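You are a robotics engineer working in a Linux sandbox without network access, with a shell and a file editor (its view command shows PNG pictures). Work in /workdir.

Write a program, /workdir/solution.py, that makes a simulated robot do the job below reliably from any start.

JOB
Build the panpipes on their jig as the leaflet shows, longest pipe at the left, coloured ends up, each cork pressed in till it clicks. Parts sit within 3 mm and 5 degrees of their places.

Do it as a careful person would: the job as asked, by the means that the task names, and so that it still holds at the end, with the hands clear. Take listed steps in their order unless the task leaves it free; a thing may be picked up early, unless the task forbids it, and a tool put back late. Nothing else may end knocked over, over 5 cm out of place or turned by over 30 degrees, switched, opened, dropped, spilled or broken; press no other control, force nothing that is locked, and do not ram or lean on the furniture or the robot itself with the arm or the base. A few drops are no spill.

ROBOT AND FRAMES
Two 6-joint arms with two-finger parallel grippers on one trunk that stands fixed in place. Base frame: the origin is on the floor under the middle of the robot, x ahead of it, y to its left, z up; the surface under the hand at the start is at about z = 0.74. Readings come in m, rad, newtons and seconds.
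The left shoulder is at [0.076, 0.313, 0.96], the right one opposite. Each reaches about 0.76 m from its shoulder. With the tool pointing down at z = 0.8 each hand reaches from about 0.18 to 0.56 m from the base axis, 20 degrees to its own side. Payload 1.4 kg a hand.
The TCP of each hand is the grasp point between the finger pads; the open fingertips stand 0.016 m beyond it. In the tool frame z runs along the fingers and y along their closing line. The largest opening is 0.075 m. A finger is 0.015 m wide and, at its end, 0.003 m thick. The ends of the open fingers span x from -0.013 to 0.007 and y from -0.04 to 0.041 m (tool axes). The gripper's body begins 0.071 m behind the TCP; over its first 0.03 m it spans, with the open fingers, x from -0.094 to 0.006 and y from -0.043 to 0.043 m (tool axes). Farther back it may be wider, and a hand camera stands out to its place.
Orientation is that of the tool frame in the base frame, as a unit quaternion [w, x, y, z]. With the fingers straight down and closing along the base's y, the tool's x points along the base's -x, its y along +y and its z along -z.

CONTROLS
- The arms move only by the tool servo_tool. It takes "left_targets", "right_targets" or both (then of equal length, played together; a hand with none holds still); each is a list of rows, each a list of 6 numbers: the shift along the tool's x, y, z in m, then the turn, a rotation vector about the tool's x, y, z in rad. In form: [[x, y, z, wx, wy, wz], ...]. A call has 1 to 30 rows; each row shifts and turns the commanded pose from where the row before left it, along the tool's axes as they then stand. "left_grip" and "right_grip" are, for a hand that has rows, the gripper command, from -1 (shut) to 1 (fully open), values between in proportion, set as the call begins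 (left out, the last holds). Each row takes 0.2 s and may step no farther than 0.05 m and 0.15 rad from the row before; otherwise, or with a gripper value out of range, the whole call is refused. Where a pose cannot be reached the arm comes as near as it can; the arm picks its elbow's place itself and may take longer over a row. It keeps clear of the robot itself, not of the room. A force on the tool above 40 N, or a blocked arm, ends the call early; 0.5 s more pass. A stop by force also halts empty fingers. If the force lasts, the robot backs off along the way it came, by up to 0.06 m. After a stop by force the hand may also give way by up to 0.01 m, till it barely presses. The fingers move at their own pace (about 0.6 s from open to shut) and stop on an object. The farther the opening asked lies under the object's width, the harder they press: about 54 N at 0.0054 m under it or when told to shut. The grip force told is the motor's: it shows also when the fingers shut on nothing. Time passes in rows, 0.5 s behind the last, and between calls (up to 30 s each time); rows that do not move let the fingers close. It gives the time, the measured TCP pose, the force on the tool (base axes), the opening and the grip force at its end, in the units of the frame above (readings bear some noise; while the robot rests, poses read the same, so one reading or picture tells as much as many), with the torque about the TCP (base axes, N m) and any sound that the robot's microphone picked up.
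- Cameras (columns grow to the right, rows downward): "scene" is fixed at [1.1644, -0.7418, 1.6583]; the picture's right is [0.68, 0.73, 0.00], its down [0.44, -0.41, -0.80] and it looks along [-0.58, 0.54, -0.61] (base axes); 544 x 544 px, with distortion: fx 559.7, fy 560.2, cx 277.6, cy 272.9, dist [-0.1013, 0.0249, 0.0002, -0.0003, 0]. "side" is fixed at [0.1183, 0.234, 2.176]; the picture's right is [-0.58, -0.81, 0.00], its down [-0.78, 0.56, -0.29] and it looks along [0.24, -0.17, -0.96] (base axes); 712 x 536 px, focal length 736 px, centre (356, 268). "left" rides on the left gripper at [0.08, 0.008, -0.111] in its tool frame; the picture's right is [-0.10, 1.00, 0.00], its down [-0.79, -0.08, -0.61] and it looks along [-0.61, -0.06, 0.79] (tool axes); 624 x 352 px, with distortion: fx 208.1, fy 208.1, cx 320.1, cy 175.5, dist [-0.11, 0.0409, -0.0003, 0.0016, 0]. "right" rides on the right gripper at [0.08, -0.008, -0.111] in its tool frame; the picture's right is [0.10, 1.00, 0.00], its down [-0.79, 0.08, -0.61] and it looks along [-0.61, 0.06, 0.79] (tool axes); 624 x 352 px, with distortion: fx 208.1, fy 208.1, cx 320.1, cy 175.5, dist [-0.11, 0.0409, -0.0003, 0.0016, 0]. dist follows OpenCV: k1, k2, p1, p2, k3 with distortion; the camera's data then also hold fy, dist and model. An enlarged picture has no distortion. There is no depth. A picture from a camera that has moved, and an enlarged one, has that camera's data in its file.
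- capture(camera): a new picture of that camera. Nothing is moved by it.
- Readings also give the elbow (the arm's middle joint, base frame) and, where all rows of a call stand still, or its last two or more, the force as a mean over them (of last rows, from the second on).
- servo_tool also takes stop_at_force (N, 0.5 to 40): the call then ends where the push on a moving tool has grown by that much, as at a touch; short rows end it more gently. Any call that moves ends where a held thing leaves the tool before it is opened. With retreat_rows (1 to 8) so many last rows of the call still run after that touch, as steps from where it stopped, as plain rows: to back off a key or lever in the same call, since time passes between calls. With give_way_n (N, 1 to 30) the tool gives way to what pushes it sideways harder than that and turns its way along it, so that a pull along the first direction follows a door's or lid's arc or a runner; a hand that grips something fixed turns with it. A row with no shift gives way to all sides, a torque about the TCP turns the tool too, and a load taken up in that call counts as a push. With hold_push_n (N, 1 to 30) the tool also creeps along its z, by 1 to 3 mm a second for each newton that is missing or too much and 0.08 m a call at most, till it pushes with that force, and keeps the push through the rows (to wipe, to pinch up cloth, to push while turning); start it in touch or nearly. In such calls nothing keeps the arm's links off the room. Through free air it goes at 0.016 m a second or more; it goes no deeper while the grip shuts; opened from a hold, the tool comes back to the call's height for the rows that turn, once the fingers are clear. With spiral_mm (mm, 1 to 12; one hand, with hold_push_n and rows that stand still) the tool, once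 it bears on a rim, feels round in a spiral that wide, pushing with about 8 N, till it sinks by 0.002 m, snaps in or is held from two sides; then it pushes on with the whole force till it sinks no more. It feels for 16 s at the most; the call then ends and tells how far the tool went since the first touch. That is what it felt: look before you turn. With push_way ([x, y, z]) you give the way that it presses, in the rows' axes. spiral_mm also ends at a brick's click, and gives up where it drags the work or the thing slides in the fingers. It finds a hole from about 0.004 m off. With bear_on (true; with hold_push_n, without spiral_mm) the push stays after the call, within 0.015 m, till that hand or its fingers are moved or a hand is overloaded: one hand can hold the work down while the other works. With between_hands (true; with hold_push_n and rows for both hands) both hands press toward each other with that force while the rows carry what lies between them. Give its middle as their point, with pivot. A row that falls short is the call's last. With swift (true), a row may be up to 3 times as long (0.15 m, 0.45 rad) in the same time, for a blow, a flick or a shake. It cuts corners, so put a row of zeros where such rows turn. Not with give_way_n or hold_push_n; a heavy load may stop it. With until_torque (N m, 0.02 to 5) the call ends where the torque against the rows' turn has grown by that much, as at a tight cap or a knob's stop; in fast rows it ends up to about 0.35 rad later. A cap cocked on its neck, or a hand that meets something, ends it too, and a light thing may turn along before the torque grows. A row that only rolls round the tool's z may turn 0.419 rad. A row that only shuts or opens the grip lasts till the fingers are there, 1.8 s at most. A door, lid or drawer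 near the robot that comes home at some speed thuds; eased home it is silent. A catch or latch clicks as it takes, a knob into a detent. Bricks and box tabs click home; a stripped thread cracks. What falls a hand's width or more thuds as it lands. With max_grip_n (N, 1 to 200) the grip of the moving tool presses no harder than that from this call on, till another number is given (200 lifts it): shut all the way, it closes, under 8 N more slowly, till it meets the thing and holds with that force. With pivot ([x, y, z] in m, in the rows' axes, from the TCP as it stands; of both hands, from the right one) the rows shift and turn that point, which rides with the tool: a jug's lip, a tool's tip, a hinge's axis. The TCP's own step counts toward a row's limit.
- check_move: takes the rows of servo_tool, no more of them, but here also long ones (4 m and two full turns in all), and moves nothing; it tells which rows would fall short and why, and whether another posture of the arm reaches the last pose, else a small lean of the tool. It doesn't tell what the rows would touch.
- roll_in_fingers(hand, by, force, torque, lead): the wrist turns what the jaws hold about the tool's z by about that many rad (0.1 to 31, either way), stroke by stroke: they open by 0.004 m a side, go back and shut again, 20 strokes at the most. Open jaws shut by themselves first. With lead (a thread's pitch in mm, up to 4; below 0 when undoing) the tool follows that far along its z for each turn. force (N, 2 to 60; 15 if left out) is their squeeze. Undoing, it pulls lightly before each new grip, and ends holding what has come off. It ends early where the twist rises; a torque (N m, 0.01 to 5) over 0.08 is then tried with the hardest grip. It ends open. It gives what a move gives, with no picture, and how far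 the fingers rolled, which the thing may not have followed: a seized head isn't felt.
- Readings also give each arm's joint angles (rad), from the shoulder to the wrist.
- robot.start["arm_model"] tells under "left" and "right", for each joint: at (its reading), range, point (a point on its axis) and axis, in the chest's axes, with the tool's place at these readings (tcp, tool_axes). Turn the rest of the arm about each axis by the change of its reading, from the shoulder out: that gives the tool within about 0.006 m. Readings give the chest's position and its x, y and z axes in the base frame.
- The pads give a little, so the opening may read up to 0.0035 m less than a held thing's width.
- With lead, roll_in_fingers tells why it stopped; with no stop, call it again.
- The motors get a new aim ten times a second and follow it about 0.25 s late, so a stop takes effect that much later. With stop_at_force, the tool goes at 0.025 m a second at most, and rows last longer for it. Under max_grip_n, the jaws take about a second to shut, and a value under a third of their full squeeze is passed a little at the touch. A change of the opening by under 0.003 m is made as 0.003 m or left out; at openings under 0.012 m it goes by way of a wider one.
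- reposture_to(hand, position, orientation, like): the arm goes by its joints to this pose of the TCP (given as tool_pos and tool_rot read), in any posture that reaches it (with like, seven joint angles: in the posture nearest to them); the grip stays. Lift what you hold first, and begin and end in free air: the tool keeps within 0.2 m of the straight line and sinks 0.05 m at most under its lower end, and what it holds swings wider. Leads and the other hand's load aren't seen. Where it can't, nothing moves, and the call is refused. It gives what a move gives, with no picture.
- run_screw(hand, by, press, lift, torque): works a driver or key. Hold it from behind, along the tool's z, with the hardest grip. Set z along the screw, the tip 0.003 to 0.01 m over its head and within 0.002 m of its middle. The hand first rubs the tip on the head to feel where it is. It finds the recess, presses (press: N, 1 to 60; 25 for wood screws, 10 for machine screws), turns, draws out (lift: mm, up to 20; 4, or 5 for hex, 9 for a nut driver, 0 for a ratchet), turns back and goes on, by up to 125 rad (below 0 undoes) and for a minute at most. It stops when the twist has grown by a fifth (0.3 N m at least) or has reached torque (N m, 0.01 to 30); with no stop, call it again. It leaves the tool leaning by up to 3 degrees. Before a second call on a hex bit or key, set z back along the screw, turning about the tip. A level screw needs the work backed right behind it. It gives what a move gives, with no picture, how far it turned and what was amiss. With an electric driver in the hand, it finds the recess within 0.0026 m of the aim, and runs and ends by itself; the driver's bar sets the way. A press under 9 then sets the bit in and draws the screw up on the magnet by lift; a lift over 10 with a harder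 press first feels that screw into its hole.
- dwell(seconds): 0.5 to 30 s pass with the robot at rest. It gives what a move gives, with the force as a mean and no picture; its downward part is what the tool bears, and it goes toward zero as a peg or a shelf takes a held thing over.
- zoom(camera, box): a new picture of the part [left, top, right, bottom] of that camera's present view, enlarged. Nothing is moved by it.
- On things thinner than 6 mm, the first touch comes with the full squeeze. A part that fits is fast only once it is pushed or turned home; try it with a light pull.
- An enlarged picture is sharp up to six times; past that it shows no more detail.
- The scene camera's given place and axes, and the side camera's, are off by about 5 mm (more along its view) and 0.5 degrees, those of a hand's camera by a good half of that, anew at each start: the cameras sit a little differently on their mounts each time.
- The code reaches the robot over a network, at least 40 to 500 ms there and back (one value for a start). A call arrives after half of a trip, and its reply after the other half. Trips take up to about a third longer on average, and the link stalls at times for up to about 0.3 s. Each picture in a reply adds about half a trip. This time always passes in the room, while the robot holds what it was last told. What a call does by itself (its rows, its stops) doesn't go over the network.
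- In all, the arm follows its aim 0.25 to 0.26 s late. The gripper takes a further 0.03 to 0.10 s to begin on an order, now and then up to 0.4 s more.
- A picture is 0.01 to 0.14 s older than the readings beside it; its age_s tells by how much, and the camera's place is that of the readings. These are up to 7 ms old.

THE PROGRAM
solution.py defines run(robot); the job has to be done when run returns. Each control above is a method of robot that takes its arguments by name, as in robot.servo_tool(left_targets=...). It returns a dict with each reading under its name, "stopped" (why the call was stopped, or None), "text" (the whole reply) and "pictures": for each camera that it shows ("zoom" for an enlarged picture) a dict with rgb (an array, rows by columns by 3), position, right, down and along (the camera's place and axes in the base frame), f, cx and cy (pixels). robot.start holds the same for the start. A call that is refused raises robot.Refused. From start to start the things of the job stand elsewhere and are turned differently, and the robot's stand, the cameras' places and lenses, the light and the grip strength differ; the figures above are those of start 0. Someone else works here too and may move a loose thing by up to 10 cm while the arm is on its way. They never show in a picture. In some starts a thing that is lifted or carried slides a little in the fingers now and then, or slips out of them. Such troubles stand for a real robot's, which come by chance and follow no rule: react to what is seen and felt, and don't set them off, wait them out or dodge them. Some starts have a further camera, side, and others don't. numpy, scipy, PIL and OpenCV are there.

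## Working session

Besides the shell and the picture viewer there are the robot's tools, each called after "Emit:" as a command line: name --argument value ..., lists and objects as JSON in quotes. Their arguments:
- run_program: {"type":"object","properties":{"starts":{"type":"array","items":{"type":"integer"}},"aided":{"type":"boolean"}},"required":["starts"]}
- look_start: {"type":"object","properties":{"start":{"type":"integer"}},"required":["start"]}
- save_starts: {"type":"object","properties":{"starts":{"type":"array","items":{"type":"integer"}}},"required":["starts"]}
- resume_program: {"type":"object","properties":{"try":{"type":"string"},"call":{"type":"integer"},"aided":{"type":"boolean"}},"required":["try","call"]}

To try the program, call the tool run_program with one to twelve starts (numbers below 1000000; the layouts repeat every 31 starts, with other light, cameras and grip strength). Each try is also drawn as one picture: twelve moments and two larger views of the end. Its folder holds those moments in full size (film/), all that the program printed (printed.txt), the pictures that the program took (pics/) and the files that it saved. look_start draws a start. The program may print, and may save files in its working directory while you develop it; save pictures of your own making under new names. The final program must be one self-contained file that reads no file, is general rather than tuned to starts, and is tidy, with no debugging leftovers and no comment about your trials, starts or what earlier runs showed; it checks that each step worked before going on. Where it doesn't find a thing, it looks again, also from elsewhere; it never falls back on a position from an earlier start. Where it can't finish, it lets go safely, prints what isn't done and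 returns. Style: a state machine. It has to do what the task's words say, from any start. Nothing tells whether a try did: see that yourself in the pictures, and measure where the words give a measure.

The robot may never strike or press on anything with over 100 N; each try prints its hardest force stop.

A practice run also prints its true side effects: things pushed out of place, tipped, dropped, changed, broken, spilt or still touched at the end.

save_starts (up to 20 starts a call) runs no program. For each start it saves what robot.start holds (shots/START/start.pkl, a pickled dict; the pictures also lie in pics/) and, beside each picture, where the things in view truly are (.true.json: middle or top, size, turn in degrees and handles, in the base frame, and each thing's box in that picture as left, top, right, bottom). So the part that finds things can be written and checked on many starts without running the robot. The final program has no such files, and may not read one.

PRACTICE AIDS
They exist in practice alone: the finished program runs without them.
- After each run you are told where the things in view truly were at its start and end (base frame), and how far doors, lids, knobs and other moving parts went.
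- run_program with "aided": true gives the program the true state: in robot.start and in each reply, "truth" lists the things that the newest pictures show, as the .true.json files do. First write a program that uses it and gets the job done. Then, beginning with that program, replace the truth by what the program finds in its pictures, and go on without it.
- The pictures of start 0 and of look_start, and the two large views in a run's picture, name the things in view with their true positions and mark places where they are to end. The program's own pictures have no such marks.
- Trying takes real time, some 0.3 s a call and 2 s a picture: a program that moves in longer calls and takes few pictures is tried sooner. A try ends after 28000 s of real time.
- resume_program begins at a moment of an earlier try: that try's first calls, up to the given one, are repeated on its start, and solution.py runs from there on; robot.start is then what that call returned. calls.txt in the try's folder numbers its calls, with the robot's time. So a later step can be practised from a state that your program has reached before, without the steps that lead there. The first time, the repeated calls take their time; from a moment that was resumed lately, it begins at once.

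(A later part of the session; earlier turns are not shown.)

View /workdir/runs/022_start1/film.png

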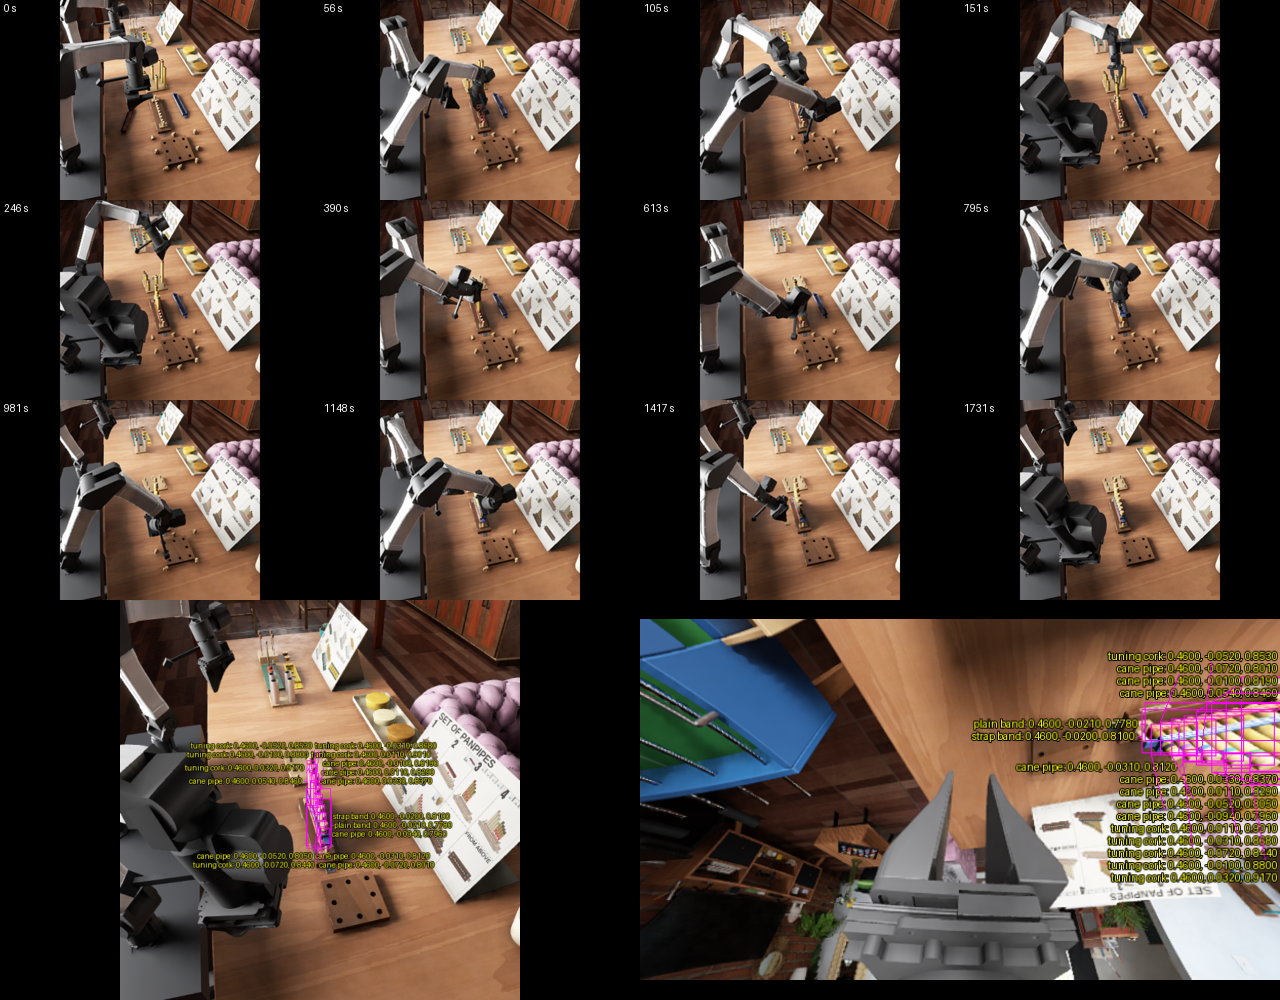

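```bash
cd /workdir && grep -a -n "TEXT" runs/022_start1/log.txt | cut -c1-420; grep -a -n "^==\|^##\|!!\|sits" runs/022_start1/log.txt | grep -v "== " | cut -c1-200
```

```text
1118:   call 880 TEXT ['heard: snap'] {'stopped': None, 'heard': 'snap'}
1243:   call 969 TEXT ['stops so far: 1, the hardest at 42 N', 'stopped in row 3 (left hand): the force on the tool passed its limit at 42 N (the readings are from after the stop); the commanded pose is now the measured one'] {'stopped': 'stopped in row 3 (left hand): the force on the tool passed its limit at 42 N (the readings are from after the stop); the commanded pose is now the measured one', 'stops so far': '1,
1246:   call 970 TEXT ['stops so far: 1, the hardest at 42 N'] {'stopped': None, 'stops so far': '1, the hardest at 42 N'}
1249:   call 971 TEXT ['stops so far: 1, the hardest at 42 N'] {'stopped': None, 'stops so far': '1, the hardest at 42 N'}
1255:   call 973 TEXT ['stops so far: 1, the hardest at 42 N'] {'stopped': None, 'stops so far': '1, the hardest at 42 N'}
1257:   call 974 TEXT ['stops so far: 1, the hardest at 42 N'] {'stopped': None, 'stops so far': '1, the hardest at 42 N'}
1259:   call 975 TEXT ['stops so far: 1, the hardest at 42 N'] {'stopped': None, 'stops so far': '1, the hardest at 42 N'}
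1261:   call 976 TEXT ['stops so far: 1, the hardest at 42 N'] {'stopped': None, 'stops so far': '1, the hardest at 42 N'}
1263:   call 977 TEXT ['stops so far: 1, the hardest at 42 N'] {'stopped': None, 'stops so far': '1, the hardest at 42 N'}
1265:   call 978 TEXT ['stops so far: 1, the hardest at 42 N'] {'stopped': None, 'stops so far': '1, the hardest at 42 N'}
1267:   call 979 TEXT ['stops so far: 1, the hardest at 42 N'] {'stopped': None, 'stops so far': '1, the hardest at 42 N'}
1269:   call 980 TEXT ['stops so far: 1, the hardest at 42 N'] {'stopped': None, 'stops so far': '1, the hardest at 42 N'}
1271:   call 981 TEXT ['stops so far: 1, the hardest at 42 N'] {'stopped': None, 'stops so far': '1, the hardest at 42 N'}
1273:   call 982 TEXT ['stops so far: 1, the hardest at 42 N'] {'stopped': None, 'stops so far': '1, the hardest at 42 N'}
1275:   call 983 TEXT ['stops so far: 1, the hardest at 42 N'] {'stopped': None, 'stops so far': '1, the hardest at 42 N'}
1277:   call 984 TEXT ['stops so far: 1, the hardest at 42 N'] {'stopped': None, 'stops so far': '1, the hardest at 42 N'}
1279:   call 985 TEXT ['stops so far: 1, the hardest at 42 N'] {'stopped': None, 'stops so far': '1, the hardest at 42 N'}
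1281:   call 986 TEXT ['stops so far: 1, the hardest at 42 N'] {'stopped': None, 'stops so far': '1, the hardest at 42 N'}
1282:   call 987 TEXT ['stops so far: 1, the hardest at 42 N'] {'stopped': None, 'stops so far': '1, the hardest at 42 N'}
1284:   call 988 TEXT ['stops so far: 1, the hardest at 42 N'] {'stopped': None, 'stops so far': '1, the hardest at 42 N'}
1290:   call 989 TEXT ['stops so far: 1, the hardest at 42 N'] {'stopped': None, 'stops so far': '1, the hardest at 42 N'}
1296:   call 991 TEXT ['stops so far: 1, the hardest at 42 N'] {'stopped': None, 'stops so far': '1, the hardest at 42 N'}
1298:   call 992 TEXT ['stops so far: 1, the hardest at 42 N'] {'stopped': None, 'stops so far': '1, the hardest at 42 N'}
1300:   call 993 TEXT ['stops so far: 1, the hardest at 42 N'] {'stopped': None, 'stops so far': '1, the hardest at 42 N'}
1302:   call 994 TEXT ['stops so far: 1, the hardest at 42 N'] {'stopped': None, 'stops so far': '1, the hardest at 42 N'}
1304:   call 995 TEXT ['stops so far: 1, the hardest at 42 N'] {'stopped': None, 'stops so far': '1, the hardest at 42 N'}
1306:   call 996 TEXT ['stops so far: 1, the hardest at 42 N'] {'stopped': None, 'stops so far': '1, the hardest at 42 N'}
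1308:   call 997 TEXT ['stops so far: 1, the hardest at 42 N'] {'stopped': None, 'stops so far': '1, the hardest at 42 N'}
1310:   call 998 TEXT ['stops so far: 1, the hardest at 42 N'] {'stopped': None, 'stops so far': '1, the hardest at 42 N'}
1312:   call 999 TEXT ['stops so far: 1, the hardest at 42 N'] {'stopped': None, 'stops so far': '1, the hardest at 42 N'}
1314:   call 1000 TEXT ['stops so far: 1, the hardest at 42 N'] {'stopped': None, 'stops so far': '1, the hardest at 42 N'}
1316:   call 1001 TEXT ['stops so far: 1, the hardest at 42 N'] {'stopped': None, 'stops so far': '1, the hardest at 42 N'}
1318:   call 1002 TEXT ['stops so far: 1, the hardest at 42 N'] {'stopped': None, 'stops so far': '1, the hardest at 42 N'}
1320:   call 1003 TEXT ['stops so far: 1, the hardest at 42 N'] {'stopped': None, 'stops so far': '1, the hardest at 42 N'}
1321:   call 1004 TEXT ['stops so far: 1, the hardest at 42 N'] {'stopped': None, 'stops so far': '1, the hardest at 42 N'}
1323:   call 1005 TEXT ['stops so far: 1, the hardest at 42 N'] {'stopped': None, 'stops so far': '1, the hardest at 42 N'}
1329:   call 1006 TEXT ['stops so far: 1, the hardest at 42 N'] {'stopped': None, 'stops so far': '1, the hardest at 42 N'}
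1335:   call 1008 TEXT ['stops so far: 1, the hardest at 42 N'] {'stopped': None, 'stops so far': '1, the hardest at 42 N'}
1337:   call 1009 TEXT ['stops so far: 1, the hardest at 42 N'] {'stopped': None, 'stops so far': '1, the hardest at 42 N'}
1339:   call 1010 TEXT ['stops so far: 1, the hardest at 42 N'] {'stopped': None, 'stops so far': '1, the hardest at 42 N'}
1341:   call 1011 TEXT ['stops so far: 1, the hardest at 42 N'] {'stopped': None, 'stops so far': '1, the hardest at 42 N'}
1343:   call 1012 TEXT ['stops so far: 1, the hardest at 42 N'] {'stopped': None, 'stops so far': '1, the hardest at 42 N'}
1345:   call 1013 TEXT ['stops so far: 1, the hardest at 42 N'] {'stopped': None, 'stops so far': '1, the hardest at 42 N'}
1347:   call 1014 TEXT ['stops so far: 1, the hardest at 42 N'] {'stopped': None, 'stops so far': '1, the hardest at 42 N'}
1349:   call 1015 TEXT ['stops so far: 1, the hardest at 42 N'] {'stopped': None, 'stops so far': '1, the hardest at 42 N'}
1351:   call 1016 TEXT ['stops so far: 1, the hardest at 42 N'] {'stopped': None, 'stops so far': '1, the hardest at 42 N'}
1353:   call 1017 TEXT ['stops so far: 1, the hardest at 42 N'] {'stopped': None, 'stops so far': '1, the hardest at 42 N'}
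1355:   call 1018 TEXT ['stops so far: 1, the hardest at 42 N'] {'stopped': None, 'stops so far': '1, the hardest at 42 N'}
1357:   call 1019 TEXT ['stops so far: 1, the hardest at 42 N'] {'stopped': None, 'stops so far': '1, the hardest at 42 N'}
1358:   call 1020 TEXT ['stops so far: 1, the hardest at 42 N'] {'stopped': None, 'stops so far': '1, the hardest at 42 N'}
1360:   call 1021 TEXT ['stops so far: 1, the hardest at 42 N'] {'stopped': None, 'stops so far': '1, the hardest at 42 N'}
1366:   call 1022 TEXT ['stops so far: 1, the hardest at 42 N'] {'stopped': None, 'stops so far': '1, the hardest at 42 N'}
1372:   call 1024 TEXT ['stops so far: 1, the hardest at 42 N'] {'stopped': None, 'stops so far': '1, the hardest at 42 N'}
1374:   call 1025 TEXT ['stops so far: 1, the hardest at 42 N'] {'stopped': None, 'stops so far': '1, the hardest at 42 N'}
1376:   call 1026 TEXT ['stops so far: 1, the hardest at 42 N'] {'stopped': None, 'stops so far': '1, the hardest at 42 N'}
1378:   call 1027 TEXT ['stops so far: 1, the hardest at 42 N'] {'stopped': None, 'stops so far': '1, the hardest at 42 N'}
1380:   call 1028 TEXT ['stops so far: 1, the hardest at 42 N'] {'stopped': None, 'stops so far': '1, the hardest at 42 N'}
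1382:   call 1029 TEXT ['stops so far: 1, the hardest at 42 N'] {'stopped': None, 'stops so far': '1, the hardest at 42 N'}
1384:   call 1030 TEXT ['stops so far: 1, the hardest at 42 N'] {'stopped': None, 'stops so far': '1, the hardest at 42 N'}
1386:   call 1031 TEXT ['stops so far: 1, the hardest at 42 N'] {'stopped': None, 'stops so far': '1, the hardest at 42 N'}
1388:   call 1032 TEXT ['stops so far: 1, the hardest at 42 N'] {'stopped': None, 'stops so far': '1, the hardest at 42 N'}
1390:   call 1033 TEXT ['stops so far: 1, the hardest at 42 N'] {'stopped': None, 'stops so far': '1, the hardest at 42 N'}
1392:   call 1034 TEXT ['stops so far: 1, the hardest at 42 N'] {'stopped': None, 'stops so far': '1, the hardest at 42 N'}
1394:   call 1035 TEXT ['stops so far: 1, the hardest at 42 N'] {'stopped': None, 'stops so far': '1, the hardest at 42 N'}
1396:   call 1036 TEXT ['stops so far: 1, the hardest at 42 N'] {'stopped': None, 'stops so far': '1, the hardest at 42 N'}
1397:   call 1037 TEXT ['stops so far: 1, the hardest at 42 N'] {'stopped': None, 'stops so far': '1, the hardest at 42 N'}
1399:   call 1038 TEXT ['stops so far: 1, the hardest at 42 N'] {'stopped': None, 'stops so far': '1, the hardest at 42 N'}
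1405:   call 1039 TEXT ['stops so far: 1, the hardest at 42 N'] {'stopped': None, 'stops so far': '1, the hardest at 42 N'}
1411:   call 1041 TEXT ['stops so far: 1, the hardest at 42 N'] {'stopped': None, 'stops so far': '1, the hardest at 42 N'}
1413:   call 1042 TEXT ['stops so far: 1, the hardest at 42 N'] {'stopped': None, 'stops so far': '1, the hardest at 42 N'}
1414:   call 1043 TEXT ['stops so far: 1, the hardest at 42 N'] {'stopped': None, 'stops so far': '1, the hardest at 42 N'}
1416:   call 1044 TEXT ['stops so far: 1, the hardest at 42 N'] {'stopped': None, 'stops so far': '1, the hardest at 42 N'}
1418:   call 1045 TEXT ['stops so far: 1, the hardest at 42 N'] {'stopped': None, 'stops so far': '1, the hardest at 42 N'}
1420:   call 1046 TEXT ['stops so far: 1, the hardest at 42 N'] {'stopped': None, 'stops so far': '1, the hardest at 42 N'}
1422:   call 1047 TEXT ['stops so far: 1, the hardest at 42 N'] {'stopped': None, 'stops so far': '1, the hardest at 42 N'}
1424:   call 1048 TEXT ['stops so far: 1, the hardest at 42 N'] {'stopped': None, 'stops so far': '1, the hardest at 42 N'}
1426:   call 1049 TEXT ['stops so far: 1, the hardest at 42 N'] {'stopped': None, 'stops so far': '1, the hardest at 42 N'}
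1428:   call 1050 TEXT ['stops so far: 1, the hardest at 42 N'] {'stopped': None, 'stops so far': '1, the hardest at 42 N'}
1430:   call 1051 TEXT ['stops so far: 1, the hardest at 42 N'] {'stopped': None, 'stops so far': '1, the hardest at 42 N'}
1432:   call 1052 TEXT ['stops so far: 1, the hardest at 42 N'] {'stopped': None, 'stops so far': '1, the hardest at 42 N'}
1433:   call 1053 TEXT ['stops so far: 1, the hardest at 42 N'] {'stopped': None, 'stops so far': '1, the hardest at 42 N'}
1435:   call 1054 TEXT ['stops so far: 1, the hardest at 42 N'] {'stopped': None, 'stops so far': '1, the hardest at 42 N'}
1441:   call 1055 TEXT ['stops so far: 1, the hardest at 42 N'] {'stopped': None, 'stops so far': '1, the hardest at 42 N'}
1447:   call 1057 TEXT ['stops so far: 1, the hardest at 42 N'] {'stopped': None, 'stops so far': '1, the hardest at 42 N'}
1449:   call 1058 TEXT ['stops so far: 1, the hardest at 42 N'] {'stopped': None, 'stops so far': '1, the hardest at 42 N'}
1451:   call 1059 TEXT ['stops so far: 1, the hardest at 42 N'] {'stopped': None, 'stops so far': '1, the hardest at 42 N'}
1453:   call 1060 TEXT ['stops so far: 1, the hardest at 42 N'] {'stopped': None, 'stops so far': '1, the hardest at 42 N'}
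1455:   call 1061 TEXT ['stops so far: 1, the hardest at 42 N'] {'stopped': None, 'stops so far': '1, the hardest at 42 N'}
1457:   call 1062 TEXT ['stops so far: 1, the hardest at 42 N'] {'stopped': None, 'stops so far': '1, the hardest at 42 N'}
1459:   call 1063 TEXT ['stops so far: 1, the hardest at 42 N'] {'stopped': None, 'stops so far': '1, the hardest at 42 N'}
1461:   call 1064 TEXT ['stops so far: 1, the hardest at 42 N'] {'stopped': None, 'stops so far': '1, the hardest at 42 N'}
1463:   call 1065 TEXT ['stops so far: 1, the hardest at 42 N'] {'stopped': None, 'stops so far': '1, the hardest at 42 N'}
1465:   call 1066 TEXT ['stops so far: 1, the hardest at 42 N'] {'stopped': None, 'stops so far': '1, the hardest at 42 N'}
1467:   call 1067 TEXT ['stops so far: 1, the hardest at 42 N'] {'stopped': None, 'stops so far': '1, the hardest at 42 N'}
1469:   call 1068 TEXT ['stops so far: 1, the hardest at 42 N'] {'stopped': None, 'stops so far': '1, the hardest at 42 N'}
1471:   call 1069 TEXT ['stops so far: 1, the hardest at 42 N'] {'stopped': None, 'stops so far': '1, the hardest at 42 N'}
1473:   call 1070 TEXT ['stops so far: 1, the hardest at 42 N'] {'stopped': None, 'stops so far': '1, the hardest at 42 N'}
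1474:   call 1071 TEXT ['stops so far: 1, the hardest at 42 N'] {'stopped': None, 'stops so far': '1, the hardest at 42 N'}
1476:   call 1072 TEXT ['stops so far: 1, the hardest at 42 N'] {'stopped': None, 'stops so far': '1, the hardest at 42 N'}
1482:   call 1073 TEXT ['stops so far: 1, the hardest at 42 N'] {'stopped': None, 'stops so far': '1, the hardest at 42 N'}
2:## strap band at [600.6  14.4 748. ] cost 4.1 left w3 h-89/t37 -> table [366.4 -27.4 748. ] DETOUR
25:## strap band at [368.7 -28.6 747.9] cost 0.4 right w27 h78/t35 -> jig [464.2 -31.  809.8] 
378:   sits 0.5
380:## cork at [ 397.7 -174.4  749. ] cost 0.6 right w18 h92/t40 -> pipe 1 [466.4  43.4 932.1] 
382:!! MISHAP the right arm finds no free way
390:## cork at [ 396.8 -171.7  749. ] cost 0.6 right w18 h92/t45 -> pipe 1 [466.9  44.8 932.2] 
401:!! MISHAP the fingers have no room at the cork
409:## cork at [ 585.3 -285.8  749. ] cost 0.6 right w18 h33/t40 -> pipe 1 [466.8  44.5 932.1] 
465:   sits 0.8
467:## cork at [ 474. -353.  749.] cost 0.6 right w18 h31/t45 -> pipe 2 [465.8  23.4 914.2] 
542:   sits 0.8
544:## cork at [ 395.8 -171.6  749.3] cost 1.0 right w18 h94/t42 -> pipe 3 [465.    1.9 898.2] 
620:   sits 0.9
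622:## cork at [ 500.5 -179.4  749. ] cost 2.1 right w18 h37/t30 -> pipe 4 [464.5 -20.1 877.1] 
694:   sits 0.8
696:## cork at [ 389.3 -253.2  749. ] cost 2.6 right w18 h47/t0 -> pipe 5 [463.8 -41.1 865.1] 
724:## cork at [364.  -24.4 749. ] cost 0.5 right w18 h-39/t45 -> pipe 5 [463.7 -40.5 865.2] 
802:   sits 0.9
804:## cork at [ 610.3 -195.2  749. ] cost 3.2 right w18 h52/t30 -> table [ 306.  -226.1  749. ] DETOUR
824:!! MISHAP the cork is not seen in the fingers
837:## cork at [ 308.  -228.1  749. ] cost 0.9 right w18 h-67/t35 -> pipe 6 [463.2 -61.2 850.1] 
908:   sits 1.0
910:## cork at [ 414.2 -345.7  749. ] cost 3.7 right w25 h-104/t24 -> table [344.1  55.1 749. ] DETOUR
933:## cork at [341.6  56.2 749. ] cost 0.5 right w18 h36/t45 -> pipe 7 [462.6 -82.5 841.1] 
1010:   sits 0.9
1012:## cork at [ 559.7 -346.6  749. ] cost 3.7 right w25 h-63/t36 -> table [387.5 -79.4 749. ] DETOUR
1038:## cork at [386.6 -78.3 749. ] cost 0.5 right w18 h-9/t45 -> pipe 8 [ 462.  -102.7  833. ] 
1104:   sits 0.7
1128:!! MISHAP the cork in pipe 1 does not click
1151:!! MISHAP the cork in pipe 1 does not click
1175:!! MISHAP the cork in pipe 1 does not click
1199:!! MISHAP the cork in pipe 1 does not click
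1222:!! MISHAP the cork in pipe 1 does not click
1244:!! MISHAP the left arm was stopped: stopped in row 3 (left hand): the force on the tool passed its limit at 42 N (the readings are from after the stop); the commanded pose is now the measured one
1286:!! MISHAP the cork in pipe 1 does not click
1325:!! MISHAP the cork in pipe 1 does not click
1362:!! MISHAP the cork in pipe 1 does not click
1401:!! MISHAP the cork in pipe 1 does not click
1437:!! MISHAP the cork in pipe 1 does not click
1478:!! MISHAP the cork in pipe 1 does not click
```

```bash
cd /workdir && L=runs/022_start1/log.txt; sed -n 1105,1150p $L | cut -c1-170; sed -n 1236,1245p $L | cut -c1-170
```

```text
== choose (call 871, 1340s)
== press (call 871, 1340s)
   #874 fingers 0.51/44 BAD [0.1 -0.6 0.0 0.1 0.0 -0.1] sd[0.1 0.1 0.1 0.0 0.1 0.1]
   #874 jig 0.78/131 [-2.9 2.4 1.2 0.0 0.5 -0.3] sd[0.2 0.1 0.4 0.1 0.2 0.1]
   #874 pipe 1 0.93/84 [-0.3 -0.4 0.3 0.1 -0.1 0.1] sd[0.3 0.2 0.4 0.1 0.1 0.2]
   #874 pipe 2 0.76/76 [0.1 0.1 0.0 -0.0 0.0 -0.0] sd[0.3 0.2 0.3 0.1 0.1 0.2]
   #874 cork 0.77/61 [-0.2 -0.2 -0.1 0.1 -0.1 -0.0] sd[0.2 0.2 0.3 0.4 0.5 0.5]
   #874 cork 0.82/67 [-0.0 -0.1 -0.2 0.1 0.0 0.0] sd[0.3 0.1 0.3 0.4 0.4 0.5]
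     875 line  err [-0.9  0.1 -0.7] turn [-0.01  0.05 -0.03] F [ 2.6 -1.4  0.6] gap 0
     876 line  err [ 0.  -0.3  0.9] turn [-0.07 -0.16  0.08] F [-2.5  1.4 -0.2] gap 0
     press 877 at [465.5  45.  962.7] force [ 2.9 -0.8  6. ] lag [ 0.3   0.99 -1.03  1.06 -0.2   0.46]
     press 878 at [467.6  44.  962.2] force [-0.4 -0.1  7.9] lag [ 0.32  0.92 -0.27  1.38 -0.25  0.44]
     press 879 at [467.1  44.7 961.4] force [-2.1  1.3  9. ] lag [ 0.39  1.26 -0.31  1.98 -0.39  0.47]
   call 880 TEXT ['heard: snap'] {'stopped': None, 'heard': 'snap'}
     press 880 at [466.4  45.1 960. ] force [-1.4  0.4 14.7] lag [ 0.37  1.78 -0.75  2.8  -0.47  0.45]
     press 881 at [466.6  44.8 959.1] force [ 0.5 -0.3 20.2] lag [ 0.31  1.9  -0.24  2.97 -0.51  0.48]
     press 882 at [466.5  44.8 957.1] force [-1.   0.  22.1] lag [ 0.33  1.7   0.51  2.9  -0.56  0.51]
     press 883 at [466.6  44.5 954.5] force [-2.7  0.8 23.1] lag [ 0.32  2.17  0.13  3.84 -0.51  0.51]
     press 884 at [467.5  44.8 951.2] force [-1.4  1.5 26.2] lag [ 0.17  2.48  0.04  4.66 -0.28  0.37]
     press 885 at [469.7  43.9 949.7] force [-2.5  2.5 32. ] lag [ 0.27  2.61  0.71  5.32 -0.53  0.43]
     press 886 at [470.3  43.2 949. ] force [-1.8  1.3 38.1] lag [ 0.22  3.08  0.58  6.66 -0.5   0.35]
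     888 line  err [ 1.4 -0.7 -2.2] turn [-0.08 -0.11 -0.05] F [ 1.2 -0.7 -0.3] gap 0
     889 line  err [ 0.7 -0.5 -0.3] turn [-0.15 -0.22  0.04] F [-2.8  1.8 -0.3] gap 0
!! MISHAP the cork in pipe 1 does not click
== recover (call 889, 1365s)
== choose (call 889, 1365s)
== press (call 889, 1365s)
   #891 fingers 0.32/46 BAD [0.1 0.0 0.0 0.0 0.0 -0.0] sd[0.1 0.1 0.1 0.1 0.1 0.1]
   #891 jig 0.79/122 [-1.6 1.1 1.5 -0.0 0.2 -0.4] sd[0.2 0.1 0.4 0.1 0.2 0.1]
   #891 pipe 1 0.93/90 [-0.2 -0.4 -0.0 -0.1 0.1 0.0] sd[0.3 0.2 0.4 0.1 0.1 0.2]
   #891 pipe 2 0.76/86 [-0.0 0.1 0.1 -0.0 -0.1 0.0] sd[0.3 0.2 0.4 0.1 0.1 0.2]
   #891 cork 0.83/59 [-0.6 -0.4 -0.1 0.3 -0.3 -0.0] sd[0.2 0.2 0.3 0.4 0.5 0.5]
   #891 cork 0.86/67 [-0.1 0.4 -0.8 -0.1 0.1 0.0] sd[0.3 0.1 0.3 0.4 0.4 0.5]
     892 line  err [-0.9  0.5 -0.7] turn [ 0.32  0.19 -0.15] F [ 3.3 -1.9  0.9] gap 0
     893 line  err [-0.   0.1  0.4] turn [ 0.3   0.08 -0.09] F [-2.1  1.3 -0.9] gap 0
     press 895 at [466.2  45.  961.3] force [ 1.8 -2.   8.3] lag [ 0.36  1.35 -1.24  1.83 -0.46  0.26]
     press 896 at [467.5  44.1 960.6] force [-3.9  0.9  9.6] lag [ 0.35  0.86  0.25  1.48 -0.49  0.16]
     press 897 at [467.   44.3 959.9] force [-1.2  0.6 13.3] lag [ 0.26  1.27  0.16  2.15 -0.36  0.29]
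     press 898 at [467.4  44.1 959.3] force [-0.1  0.9 16.6] lag [ 0.22  1.34  0.64  2.51 -0.3   0.27]
     press 899 at [467.5  44.5 957.9] force [-2.   0.  21.8] lag [ 0.33  1.5   0.77  3.1  -0.39  0.39]
     press 900 at [467.2  44.8 956. ] force [-0.1 -0.8 23.8] lag [ 0.32  1.94  0.5   3.93 -0.45  0.43]
     press 901 at [467.   44.9 951.8] force [-1.6  0.1 23.5] lag [ 0.21  1.9   0.67  4.39 -0.47  0.51]
     press 902 at [468.3  44.2 950.3] force [ 0.8 -0.5 31.8] lag [ 0.33  2.66  0.44  5.59 -0.52  0.56]
     press 903 at [468.9  44.1 949.3] force [-4.3  0.6 35.4] lag [ 0.32  2.83  0.84  6.2  -0.6   0.48]
     905 line  err [0.2 0.1 1.1] turn [-0.39 -0.32  0.31] F [-3.   1.8 -1.4] gap 0
     906 line  err [-0.3  0.6 -0.8] turn [-0.06 -0.23  0.1 ] F [-1.3  1.3 -1.3] gap 0
     press 962 at [468.3  44.3 959.8] force [ 1.2  0.3 15.5] lag [ 0.37  1.39 -0.1   2.84 -0.59  0.34]
     press 963 at [467.4  44.5 958.9] force [-1.6  1.3 18.6] lag [ 0.28  1.71 -0.11  3.48 -0.62  0.32]
     press 964 at [467.   44.6 957.5] force [ 0.   0.  21.9] lag [ 0.29  1.47  0.86  3.31 -0.62  0.33]
     press 965 at [466.2  45.4 955. ] force [-1.6  1.3 24. ] lag [ 0.25  1.8   0.63  3.92 -0.75  0.27]
     press 966 at [466.   45.6 951.2] force [-2.4  1.  25.2] lag [ 0.31  2.08  0.5   4.5  -0.84  0.27]
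     press 967 at [468.2  44.  949.9] force [-2.7  2.1 31.1] lag [ 0.26  2.87  0.15  5.93 -0.87  0.26]
     press 968 at [469.   43.1 948.8] force [-2.3  1.4 33.6] lag [ 0.19  3.17  0.21  7.02 -0.8   0.17]
   call 969 TEXT ['stops so far: 1, the hardest at 42 N', 'stopped in row 3 (left hand): the force on the tool passed its limit at 42 N (the readings are from after the s
!! MISHAP the left arm was stopped: stopped in row 3 (left hand): the force on the tool passed its limit at 42 N (the readings are from after the stop); the commanded pos
== recover (call 969, 1457s)
```

```bash
cd /workdir && L=runs/022_start1/log.txt; sed -n 1,378p $L | grep -a -v "pipe [0-9] [01]\.[6-9]\|pipe [0-9] 1.00\| jig 0.[6-9]" | cut -c1-150
```

```text
== choose (call 401, 617s)
## strap band at [600.6  14.4 748. ] cost 4.1 left w3 h-89/t37 -> table [366.4 -27.4 748. ] DETOUR
== approach (call 401, 618s)
   #404 cork block 0.93/58 [-0.2 0.1 -0.3 -0.1 0.1 -0.0] sd[0.5 0.7 0.3 0.2 0.3 0.3]
   #404 strap band 0.91/262 [-0.3 -0.4 -2.1 -0.3 0.5 -0.1] sd[0.1 0.2 0.3 0.1 0.2 0.1]
     405 line  err [-0.7 -0.2  0.2] turn [-0.24  0.22 -0.1 ] F [-4.2  1.6  1.1] gap 12
   #406 strap band 0.83/260 [-0.1 -0.5 -1.1 -0.2 0.2 -0.1] sd[0.1 0.2 0.2 0.1 0.2 0.1]
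     407 line  err [-0.5  0.6 -0.4] turn [0.01 0.1  0.09] F [-3.9  1.2  0.7] gap 12
== grasp (call 407, 629s)
     408 line  err [0.2 0.3 0.1] turn [0.01 0.12 0.11] F [-4.   0.4  1.9] gap 12
     411 line  err [-0.2 -0.2 -2.2] turn [ 0.01  0.19 -0.16] F [ 4.6 -2.  -0.3] gap 3
     412 line  err [ 0.9 -0.4 -0.4] turn [ 0.08  0.21 -0.16] F [-1.9  0.9 -0.8] gap 3
== carry (call 412, 636s)
   holding h-102/t37 watcher at [ 150.9 -392.3 1109.8]
== insert (call 413, 643s)
     414 line h=6.0 err [-0.5  0.5 -0.5] turn [ 0.21  0.33 -0.12] F [-1.3  0.8  0.4] gap 3
     415 line h=-1.2 err [ 0.6 -0.3  0.8] turn [-0.2  -0.11 -0.02] F [ 0.2 -0.1  1. ] gap 3
== release (call 415, 646s)
   #419 strap band 0.94/275 [2.9 -1.4 -1.6 -0.7 0.1 0.6] sd[0.1 0.3 0.3 0.1 0.3 0.1]
   follow strap band True [2.5 -0.6 -0.1 -0.1 0.0 0.6]
   #419 strap band 0.94/276 [0.0 -0.2 -0.3 -0.2 0.0 -0.0] sd[0.1 0.2 0.2 0.1 0.2 0.1]
== choose (call 419, 650s)
## strap band at [368.7 -28.6 747.9] cost 0.4 right w27 h78/t35 -> jig [464.2 -31.  809.8] 
== approach (call 419, 650s)
   #422 pipe stand 0.51/9 BAD [-1.3 0.3 -0.3 0.0 0.0 0.2] sd[0.7 0.7 0.6 0.2 0.3 0.2]
   #422 strap band 0.89/269 [-0.1 2.9 -0.9 0.1 0.0 0.6] sd[0.1 0.2 0.3 0.1 0.2 0.1]
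   follow strap band True [-0.6 1.8 -0.1 -0.0 0.0 0.5]
     423 line  err [ 0.6 -0.1  0.5] turn [-0.08  0.06 -0.29] F [ 0.5 -1.7  1.8] gap 36
   #424 pipe stand 0.48/8 BAD [-0.9 0.1 -0.6 -0.1 -0.0 0.1] sd[0.7 0.7 0.6 0.2 0.3 0.2]
   #424 strap band 0.90/288 [-0.1 0.1 -0.2 -0.1 0.1 -0.1] sd[0.1 0.2 0.2 0.1 0.2 0.1]
     425 line  err [-0.2 -0.1  0.3] turn [-0.03  0.   -0.13] F [ 0.5 -0.4  1.5] gap 36
== grasp (call 425, 662s)
     426 line  err [-0.3 -0.  -0.1] turn [-0.01  0.1  -0.24] F [0.1 0.1 0.5] gap 36
     429 line  err [ 0.2  0.1 -1.4] turn [ 0.03 -0.03 -0.1 ] F [-0.4  0.1 -1.1] gap 26
     430 line  err [-0.2 -0.2 -1.7] turn [ 0.1  -0.09 -0.08] F [-0.7  0.2 -1.9] gap 26
   #431 strap band 0.88/254 [-0.4 0.6 0.6 0.0 0.3 0.0] sd[0.1 0.2 0.1 0.1 0.3 0.1]
== carry (call 431, 671s)
   #435 strap band 0.89/254 [0.0 0.1 0.0 0.0 0.0 -0.0] sd[0.1 0.1 0.1 0.1 0.2 0.1]
   #436 strap band 0.75/54 [1.5 0.2 0.8 -0.9 -0.1 -0.1] sd[0.6 0.2 0.1 0.1 0.2 0.3]
  gate 130: part vs seat [  2.3   1.7 149.1] turn [ 0.05 -0.27 -0.05]
   holding h88/t35 watcher at [245.4 -33.8 936.2]
== insert (call 436, 689s)
     437 line h=136.0 err [-0.4 -0.2 -0.1] turn [-0.17  0.09  0.26] F [1.8 0.9 0.8] gap 26
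   #438 strap band 0.82/254 [-0.1 0.1 -0.0 0.0 0.0 0.0] sd[0.1 0.1 0.1 0.1 0.2 0.1]
   #439 strap band 0.89/52 [0.5 0.0 -0.1 -0.1 -0.2 0.1] sd[0.5 0.1 0.0 0.1 0.1 0.3]
  gate 130: part vs seat [ -0.4   2.4 135.3] turn [-0.23  0.16  0.27]
     440 line h=132.5 err [-0.6 -0.2 -0. ] turn [-0.21  0.18  0.24] F [ 1.9 -0.4  0.8] gap 26
     441 line h=129.0 err [ 0.1  0.1 -0.1] turn [-0.13  0.08  0.16] F [ 1.7 -0.9 -0.1] gap 26
     442 line h=126.0 err [-0.4 -0.1 -0.7] turn [-0.2   0.15  0.23] F [1.4 0.3 0.5] gap 26
   #443 strap band 0.87/234 [-0.1 0.1 -0.1 0.0 0.1 0.0] sd[0.1 0.1 0.1 0.1 0.2 0.1]
   #444 strap band 0.87/61 [0.6 -0.3 0.3 0.1 0.2 0.1] sd[0.4 0.1 0.1 0.1 0.2 0.2]
  gate 130: part vs seat [ -0.3   2.4 125.2] turn [-0.31  0.49  0.11]
     445 line h=118.0 err [-1.3  0.2 -2. ] turn [ 0.01 -0.09 -0.12] F [3.9 1.3 0.2] gap 26
     446 line h=118.0 err [-0.1 -0.1  0.2] turn [-0.08 -0.15 -0.22] F [-2.9 -0.4 -0.2] gap 26
   #447 strap band 0.87/234 [-0.1 0.1 -0.1 -0.0 0.1 0.0] sd[0.1 0.1 0.1 0.1 0.2 0.1]
   #448 strap band 0.88/138 [0.4 -0.4 0.5 0.0 0.3 0.1] sd[0.3 0.1 0.0 0.0 0.1 0.2]
  gate 112: part vs seat [ -0.1   0.1 118.6] turn [-0.09 -0.01 -0.31]
     449 line h=114.5 err [-0.6  0.4  1.2] turn [-0.09  0.01  0.22] F [-0.4  0.8  0.5] gap 26
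     450 line h=114.5 err [-0.6  0.4  1.2] turn [-0.09  0.01  0.22] F [0.5 0.8 1.3] gap 26
     451 line h=111.0 err [-0.7  0.1  0.1] turn [-0.23  0.2   0.11] F [0.5 1.1 1.1] gap 26
     452 line h=108.0 err [-1.3 -0.1 -1.4] turn [-0.22  0.13  0.24] F [1.1 0.8 0.7] gap 26
   #453 strap band 0.83/209 [-0.1 0.1 -0.2 -0.0 0.1 0.0] sd[0.1 0.1 0.1 0.1 0.2 0.1]
   #454 strap band 0.86/186 [0.2 0.0 0.1 -0.0 0.1 0.1] sd[0.3 0.1 0.1 0.0 0.1 0.2]
  gate 112: part vs seat [ -0.7  -0.2 106.3] turn [-0.33  0.5   0.05]
     455 line h=102.0 err [-0.5  0.1 -2.1] turn [-0.03 -0.05  0.14] F [2.8 1.5 0. ] gap 26
     456 line h=102.0 err [-0.5  0.2 -1. ] turn [ 0.07 -0.1   0.09] F [ 2.8  1.2 -0.7] gap 26
   #457 strap band 0.83/208 [-0.1 0.1 -0.2 -0.1 0.0 0.0] sd[0.1 0.1 0.1 0.1 0.2 0.1]
   #458 strap band 0.83/199 [0.2 -0.2 0.3 0.1 0.0 0.0] sd[0.2 0.1 0.0 0.0 0.1 0.2]
  gate 96: part vs seat [ -0.4  -0.  100.7] turn [-0.05 -0.    0.06]
     459 line h=98.5 err [-0.4  0.   0.7] turn [-0.03 -0.02  0.05] F [1.1 0.  0.1] gap 26
     460 line h=95.0 err [-0.5 -0.   0.6] turn [-0.02 -0.04  0.08] F [0.1 0.2 0.5] gap 26
     461 line h=92.0 err [-0.2  0.2  1.3] turn [-0.02 -0.04  0.13] F [0.  1.5 0.3] gap 26
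   #462 strap band 0.84/208 [-0.1 0.0 -0.2 -0.1 0.0 -0.0] sd[0.1 0.1 0.1 0.1 0.2 0.1]
   #463 strap band 0.81/229 [0.3 -0.3 0.4 0.0 0.1 -0.0] sd[0.2 0.1 0.0 0.0 0.1 0.2]
  gate 96: part vs seat [-0.1  0.2 93.8] turn [-0.07 -0.13  0.04]
     464 line h=81.0 err [-0.1 -0.3  0.8] turn [-0.13 -0.2  -0.04] F [0.1 0.5 0.4] gap 26
   #465 strap band 0.83/202 [-0.1 0.1 -0.2 -0.0 0.0 0.0] sd[0.1 0.1 0.1 0.1 0.2 0.1]
   #466 strap band 0.83/213 [0.2 -0.4 0.4 0.1 0.1 -0.0] sd[0.2 0.1 0.1 0.0 0.1 0.2]
  gate 75: part vs seat [-0.4 -0.2 81.9] turn [-0.09  0.02  0.02]
     467 line h=77.5 err [-0.3  0.2  0.7] turn [0.   0.01 0.11] F [0.8 0.  0.8] gap 26
     468 line h=74.0 err [-0.5  0.2 -0.3] turn [0.04 0.01 0.14] F [-0.2  0.1  0.2] gap 26
     469 line h=71.0 err [-0.7  0.1  0.1] turn [0.05 0.   0.1 ] F [ 0.5  0.7 -0.4] gap 26
   #470 strap band 0.84/201 [-0.1 0.1 -0.2 -0.1 0.0 0.0] sd[0.1 0.1 0.1 0.1 0.2 0.1]
   #471 strap band 0.78/207 [0.2 -0.4 0.4 0.0 0.0 0.0] sd[0.2 0.1 0.1 0.1 0.1 0.2]
  gate 75: part vs seat [-0.4 -0.3 71.2] turn [ 0.04 -0.05  0.09]
     472 line h=69.0 err [0.3 0.  0.3] turn [ 0.02 -0.07  0.12] F [0.9 0.8 1. ] gap 26
   #473 strap band 0.83/198 [-0.1 0.0 -0.2 -0.1 -0.0 0.0] sd[0.1 0.1 0.1 0.1 0.2 0.1]
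   #474 strap band 0.80/244 [0.0 -0.4 0.3 0.1 0.1 -0.1] sd[0.2 0.1 0.1 0.1 0.1 0.1]
  gate 63: part vs seat [ 0.  -0.1 69.3] turn [ 0.1  -0.13  0.17]
     475 line h=65.5 err [-0.  -0.1  0.6] turn [ 0.1  -0.12  0.12] F [0.5 0.7 0.4] gap 26
     476 line h=62.0 err [-0.3 -0.3  0.1] turn [ 0.11 -0.13  0.14] F [0.2 0.3 0. ] gap 26
     477 line h=59.0 err [-0.1 -0.1 -0.3] turn [ 0.15 -0.12  0.14] F [-0.6 -0.4 -0.4] gap 26
   #478 strap band 0.83/196 [-0.1 0.1 -0.2 -0.1 -0.0 0.0] sd[0.1 0.1 0.1 0.1 0.2 0.1]
   #479 strap band 0.77/240 [0.2 -0.3 0.4 -0.0 0.0 -0.0] sd[0.2 0.1 0.1 0.1 0.1 0.1]
  gate 63: part vs seat [-0.2 -0.2 58.7] turn [ 0.14 -0.19  0.09]
     480 line h=54.0 err [-0.2 -0.4 -0. ] turn [ 0.02 -0.11  0.08] F [-2.6 -0.6  0.4] gap 26
   #481 strap band 0.83/195 [-0.1 0.1 -0.1 -0.0 0.0 0.0] sd[0.1 0.1 0.1 0.1 0.2 0.1]
   #482 strap band 0.83/235 [0.1 -0.3 0.3 0.0 0.1 -0.1] sd[0.2 0.1 0.1 0.1 0.1 0.1]
  gate 48: part vs seat [-0.4 -0.3 53.8] turn [ 0.08 -0.1   0.11]
     483 line h=50.5 err [ 0.4  0.  -0. ] turn [ 0.19 -0.32 -0.03] F [ 0.3 -0.5  0.7] gap 26
     484 line h=47.0 err [0.1 0.4 0.1] turn [ 0.2  -0.02  0.1 ] F [-2.8 -1.2  0.2] gap 26
     485 line h=44.0 err [-0.5 -0.  -0.3] turn [ 0.06  0.23 -0.07] F [ 0.1  0.4 -0.1] gap 26
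   #486 pipe 1 0.52/47 BAD [0.3 0.0 0.0 0.0 -0.2 -0.0] sd[0.3 0.5 0.4 0.2 0.1 0.2]
   #486 strap band 0.86/188 [-0.1 0.1 -0.2 -0.1 -0.0 0.1] sd[0.1 0.1 0.1 0.1 0.2 0.1]
   #487 strap band 0.81/247 [0.2 -0.6 0.4 -0.0 0.0 -0.1] sd[0.2 0.1 0.1 0.1 0.1 0.1]
  gate 48: part vs seat [-0.4 -0.1 43.9] turn [0.06 0.2  0.1 ]
     488 line h=45.0 err [ 0.   0.  -0.7] turn [0.06 0.15 0.2 ] F [-1.5  0.3 -0.7] gap 26
   #489 strap band 0.85/188 [-0.1 0.1 -0.2 -0.0 -0.0 0.0] sd[0.1 0.1 0.1 0.1 0.2 0.1]
   #490 strap band 0.77/213 [0.1 -0.5 0.3 0.0 0.0 -0.1] sd[0.2 0.1 0.1 0.1 0.1 0.1]
  gate 39: part vs seat [-0.  -0.1 44.2] turn [0.11 0.21 0.29]
     491 line h=41.5 err [0.2 0.  0.5] turn [0.1  0.19 0.22] F [-1.7 -0.7  0.1] gap 26
     492 line h=38.0 err [-0.4 -0.2  0.2] turn [0.11 0.18 0.21] F [0.7 0.2 0. ] gap 26
     493 line h=35.0 err [-0.2 -0.3  0.5] turn [0.09 0.15 0.23] F [0.2 0.4 1.1] gap 26
   #494 strap band 0.84/185 [-0.1 0.2 -0.2 -0.0 -0.0 0.0] sd[0.1 0.1 0.2 0.1 0.2 0.1]
   #495 strap band 0.79/221 [0.2 -0.4 0.4 0.0 0.0 -0.1] sd[0.2 0.1 0.1 0.1 0.1 0.1]
  gate 39: part vs seat [-0.3 -0.2 35.7] turn [0.19 0.3  0.28]
     496 line h=37.0 err [-0.2 -0.4 -1. ] turn [0.02 0.02 0.43] F [ 2.6  0.9 -0.4] gap 26
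   #497 strap band 0.81/184 [-0.1 0.1 -0.2 -0.0 -0.0 0.1] sd[0.1 0.1 0.2 0.1 0.2 0.1]
   #498 strap band 0.72/199 [0.1 -0.2 0.1 0.0 0.1 -0.0] sd[0.2 0.1 0.1 0.1 0.1 0.1]
  gate 31: part vs seat [-0.1 -0.8 35.5] turn [-0.05  0.14  0.42]
     499 line h=33.5 err [-0.1 -0.5  1.2] turn [0.05 0.12 0.13] F [1.7 0.8 0.4] gap 26
     500 line h=30.0 err [0.3 0.3 0.9] turn [0.13 0.03 0.07] F [ 0.2 -0.1  0.4] gap 26
     501 line h=27.0 err [-0.2 -0.2  0.3] turn [-0.01  0.18  0.16] F [-2.1 -1.4  0.1] gap 26
   #502 strap band 0.88/177 [-0.0 0.0 -0.1 -0.1 -0.0 0.0] sd[0.1 0.1 0.2 0.1 0.2 0.1]
   #503 strap band 0.70/191 [0.2 -0.5 0.4 0.1 0.0 -0.1] sd[0.2 0.1 0.1 0.1 0.1 0.1]
  gate 31: part vs seat [-0.1 -0.3 27.4] turn [0.03 0.29 0.19]
     504 line h=17.4 err [0.1 0.  0.9] turn [0.14 0.18 0.08] F [-1.4  0.   1. ] gap 26
     505 line h=8.3 err [ 0.1 -0.2  0.7] turn [0.05 0.22 0.14] F [-2.1 -0.5  0.5] gap 26
     506 line h=-1.0 err [-0.5 -0.3  1.1] turn [0.13 0.11 0.12] F [0.5 0.5 1.1] gap 26
== release (call 506, 812s)
   #510 strap band 0.84/152 [-0.4 -0.3 -0.1 -0.1 -0.1 0.1] sd[0.1 0.2 0.2 0.1 0.2 0.1]
   #511 strap band 0.86/310 [0.2 -0.2 0.2 0.0 0.0 -0.0] sd[0.2 0.1 0.1 0.1 0.2 0.1]
   sits 0.5
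```

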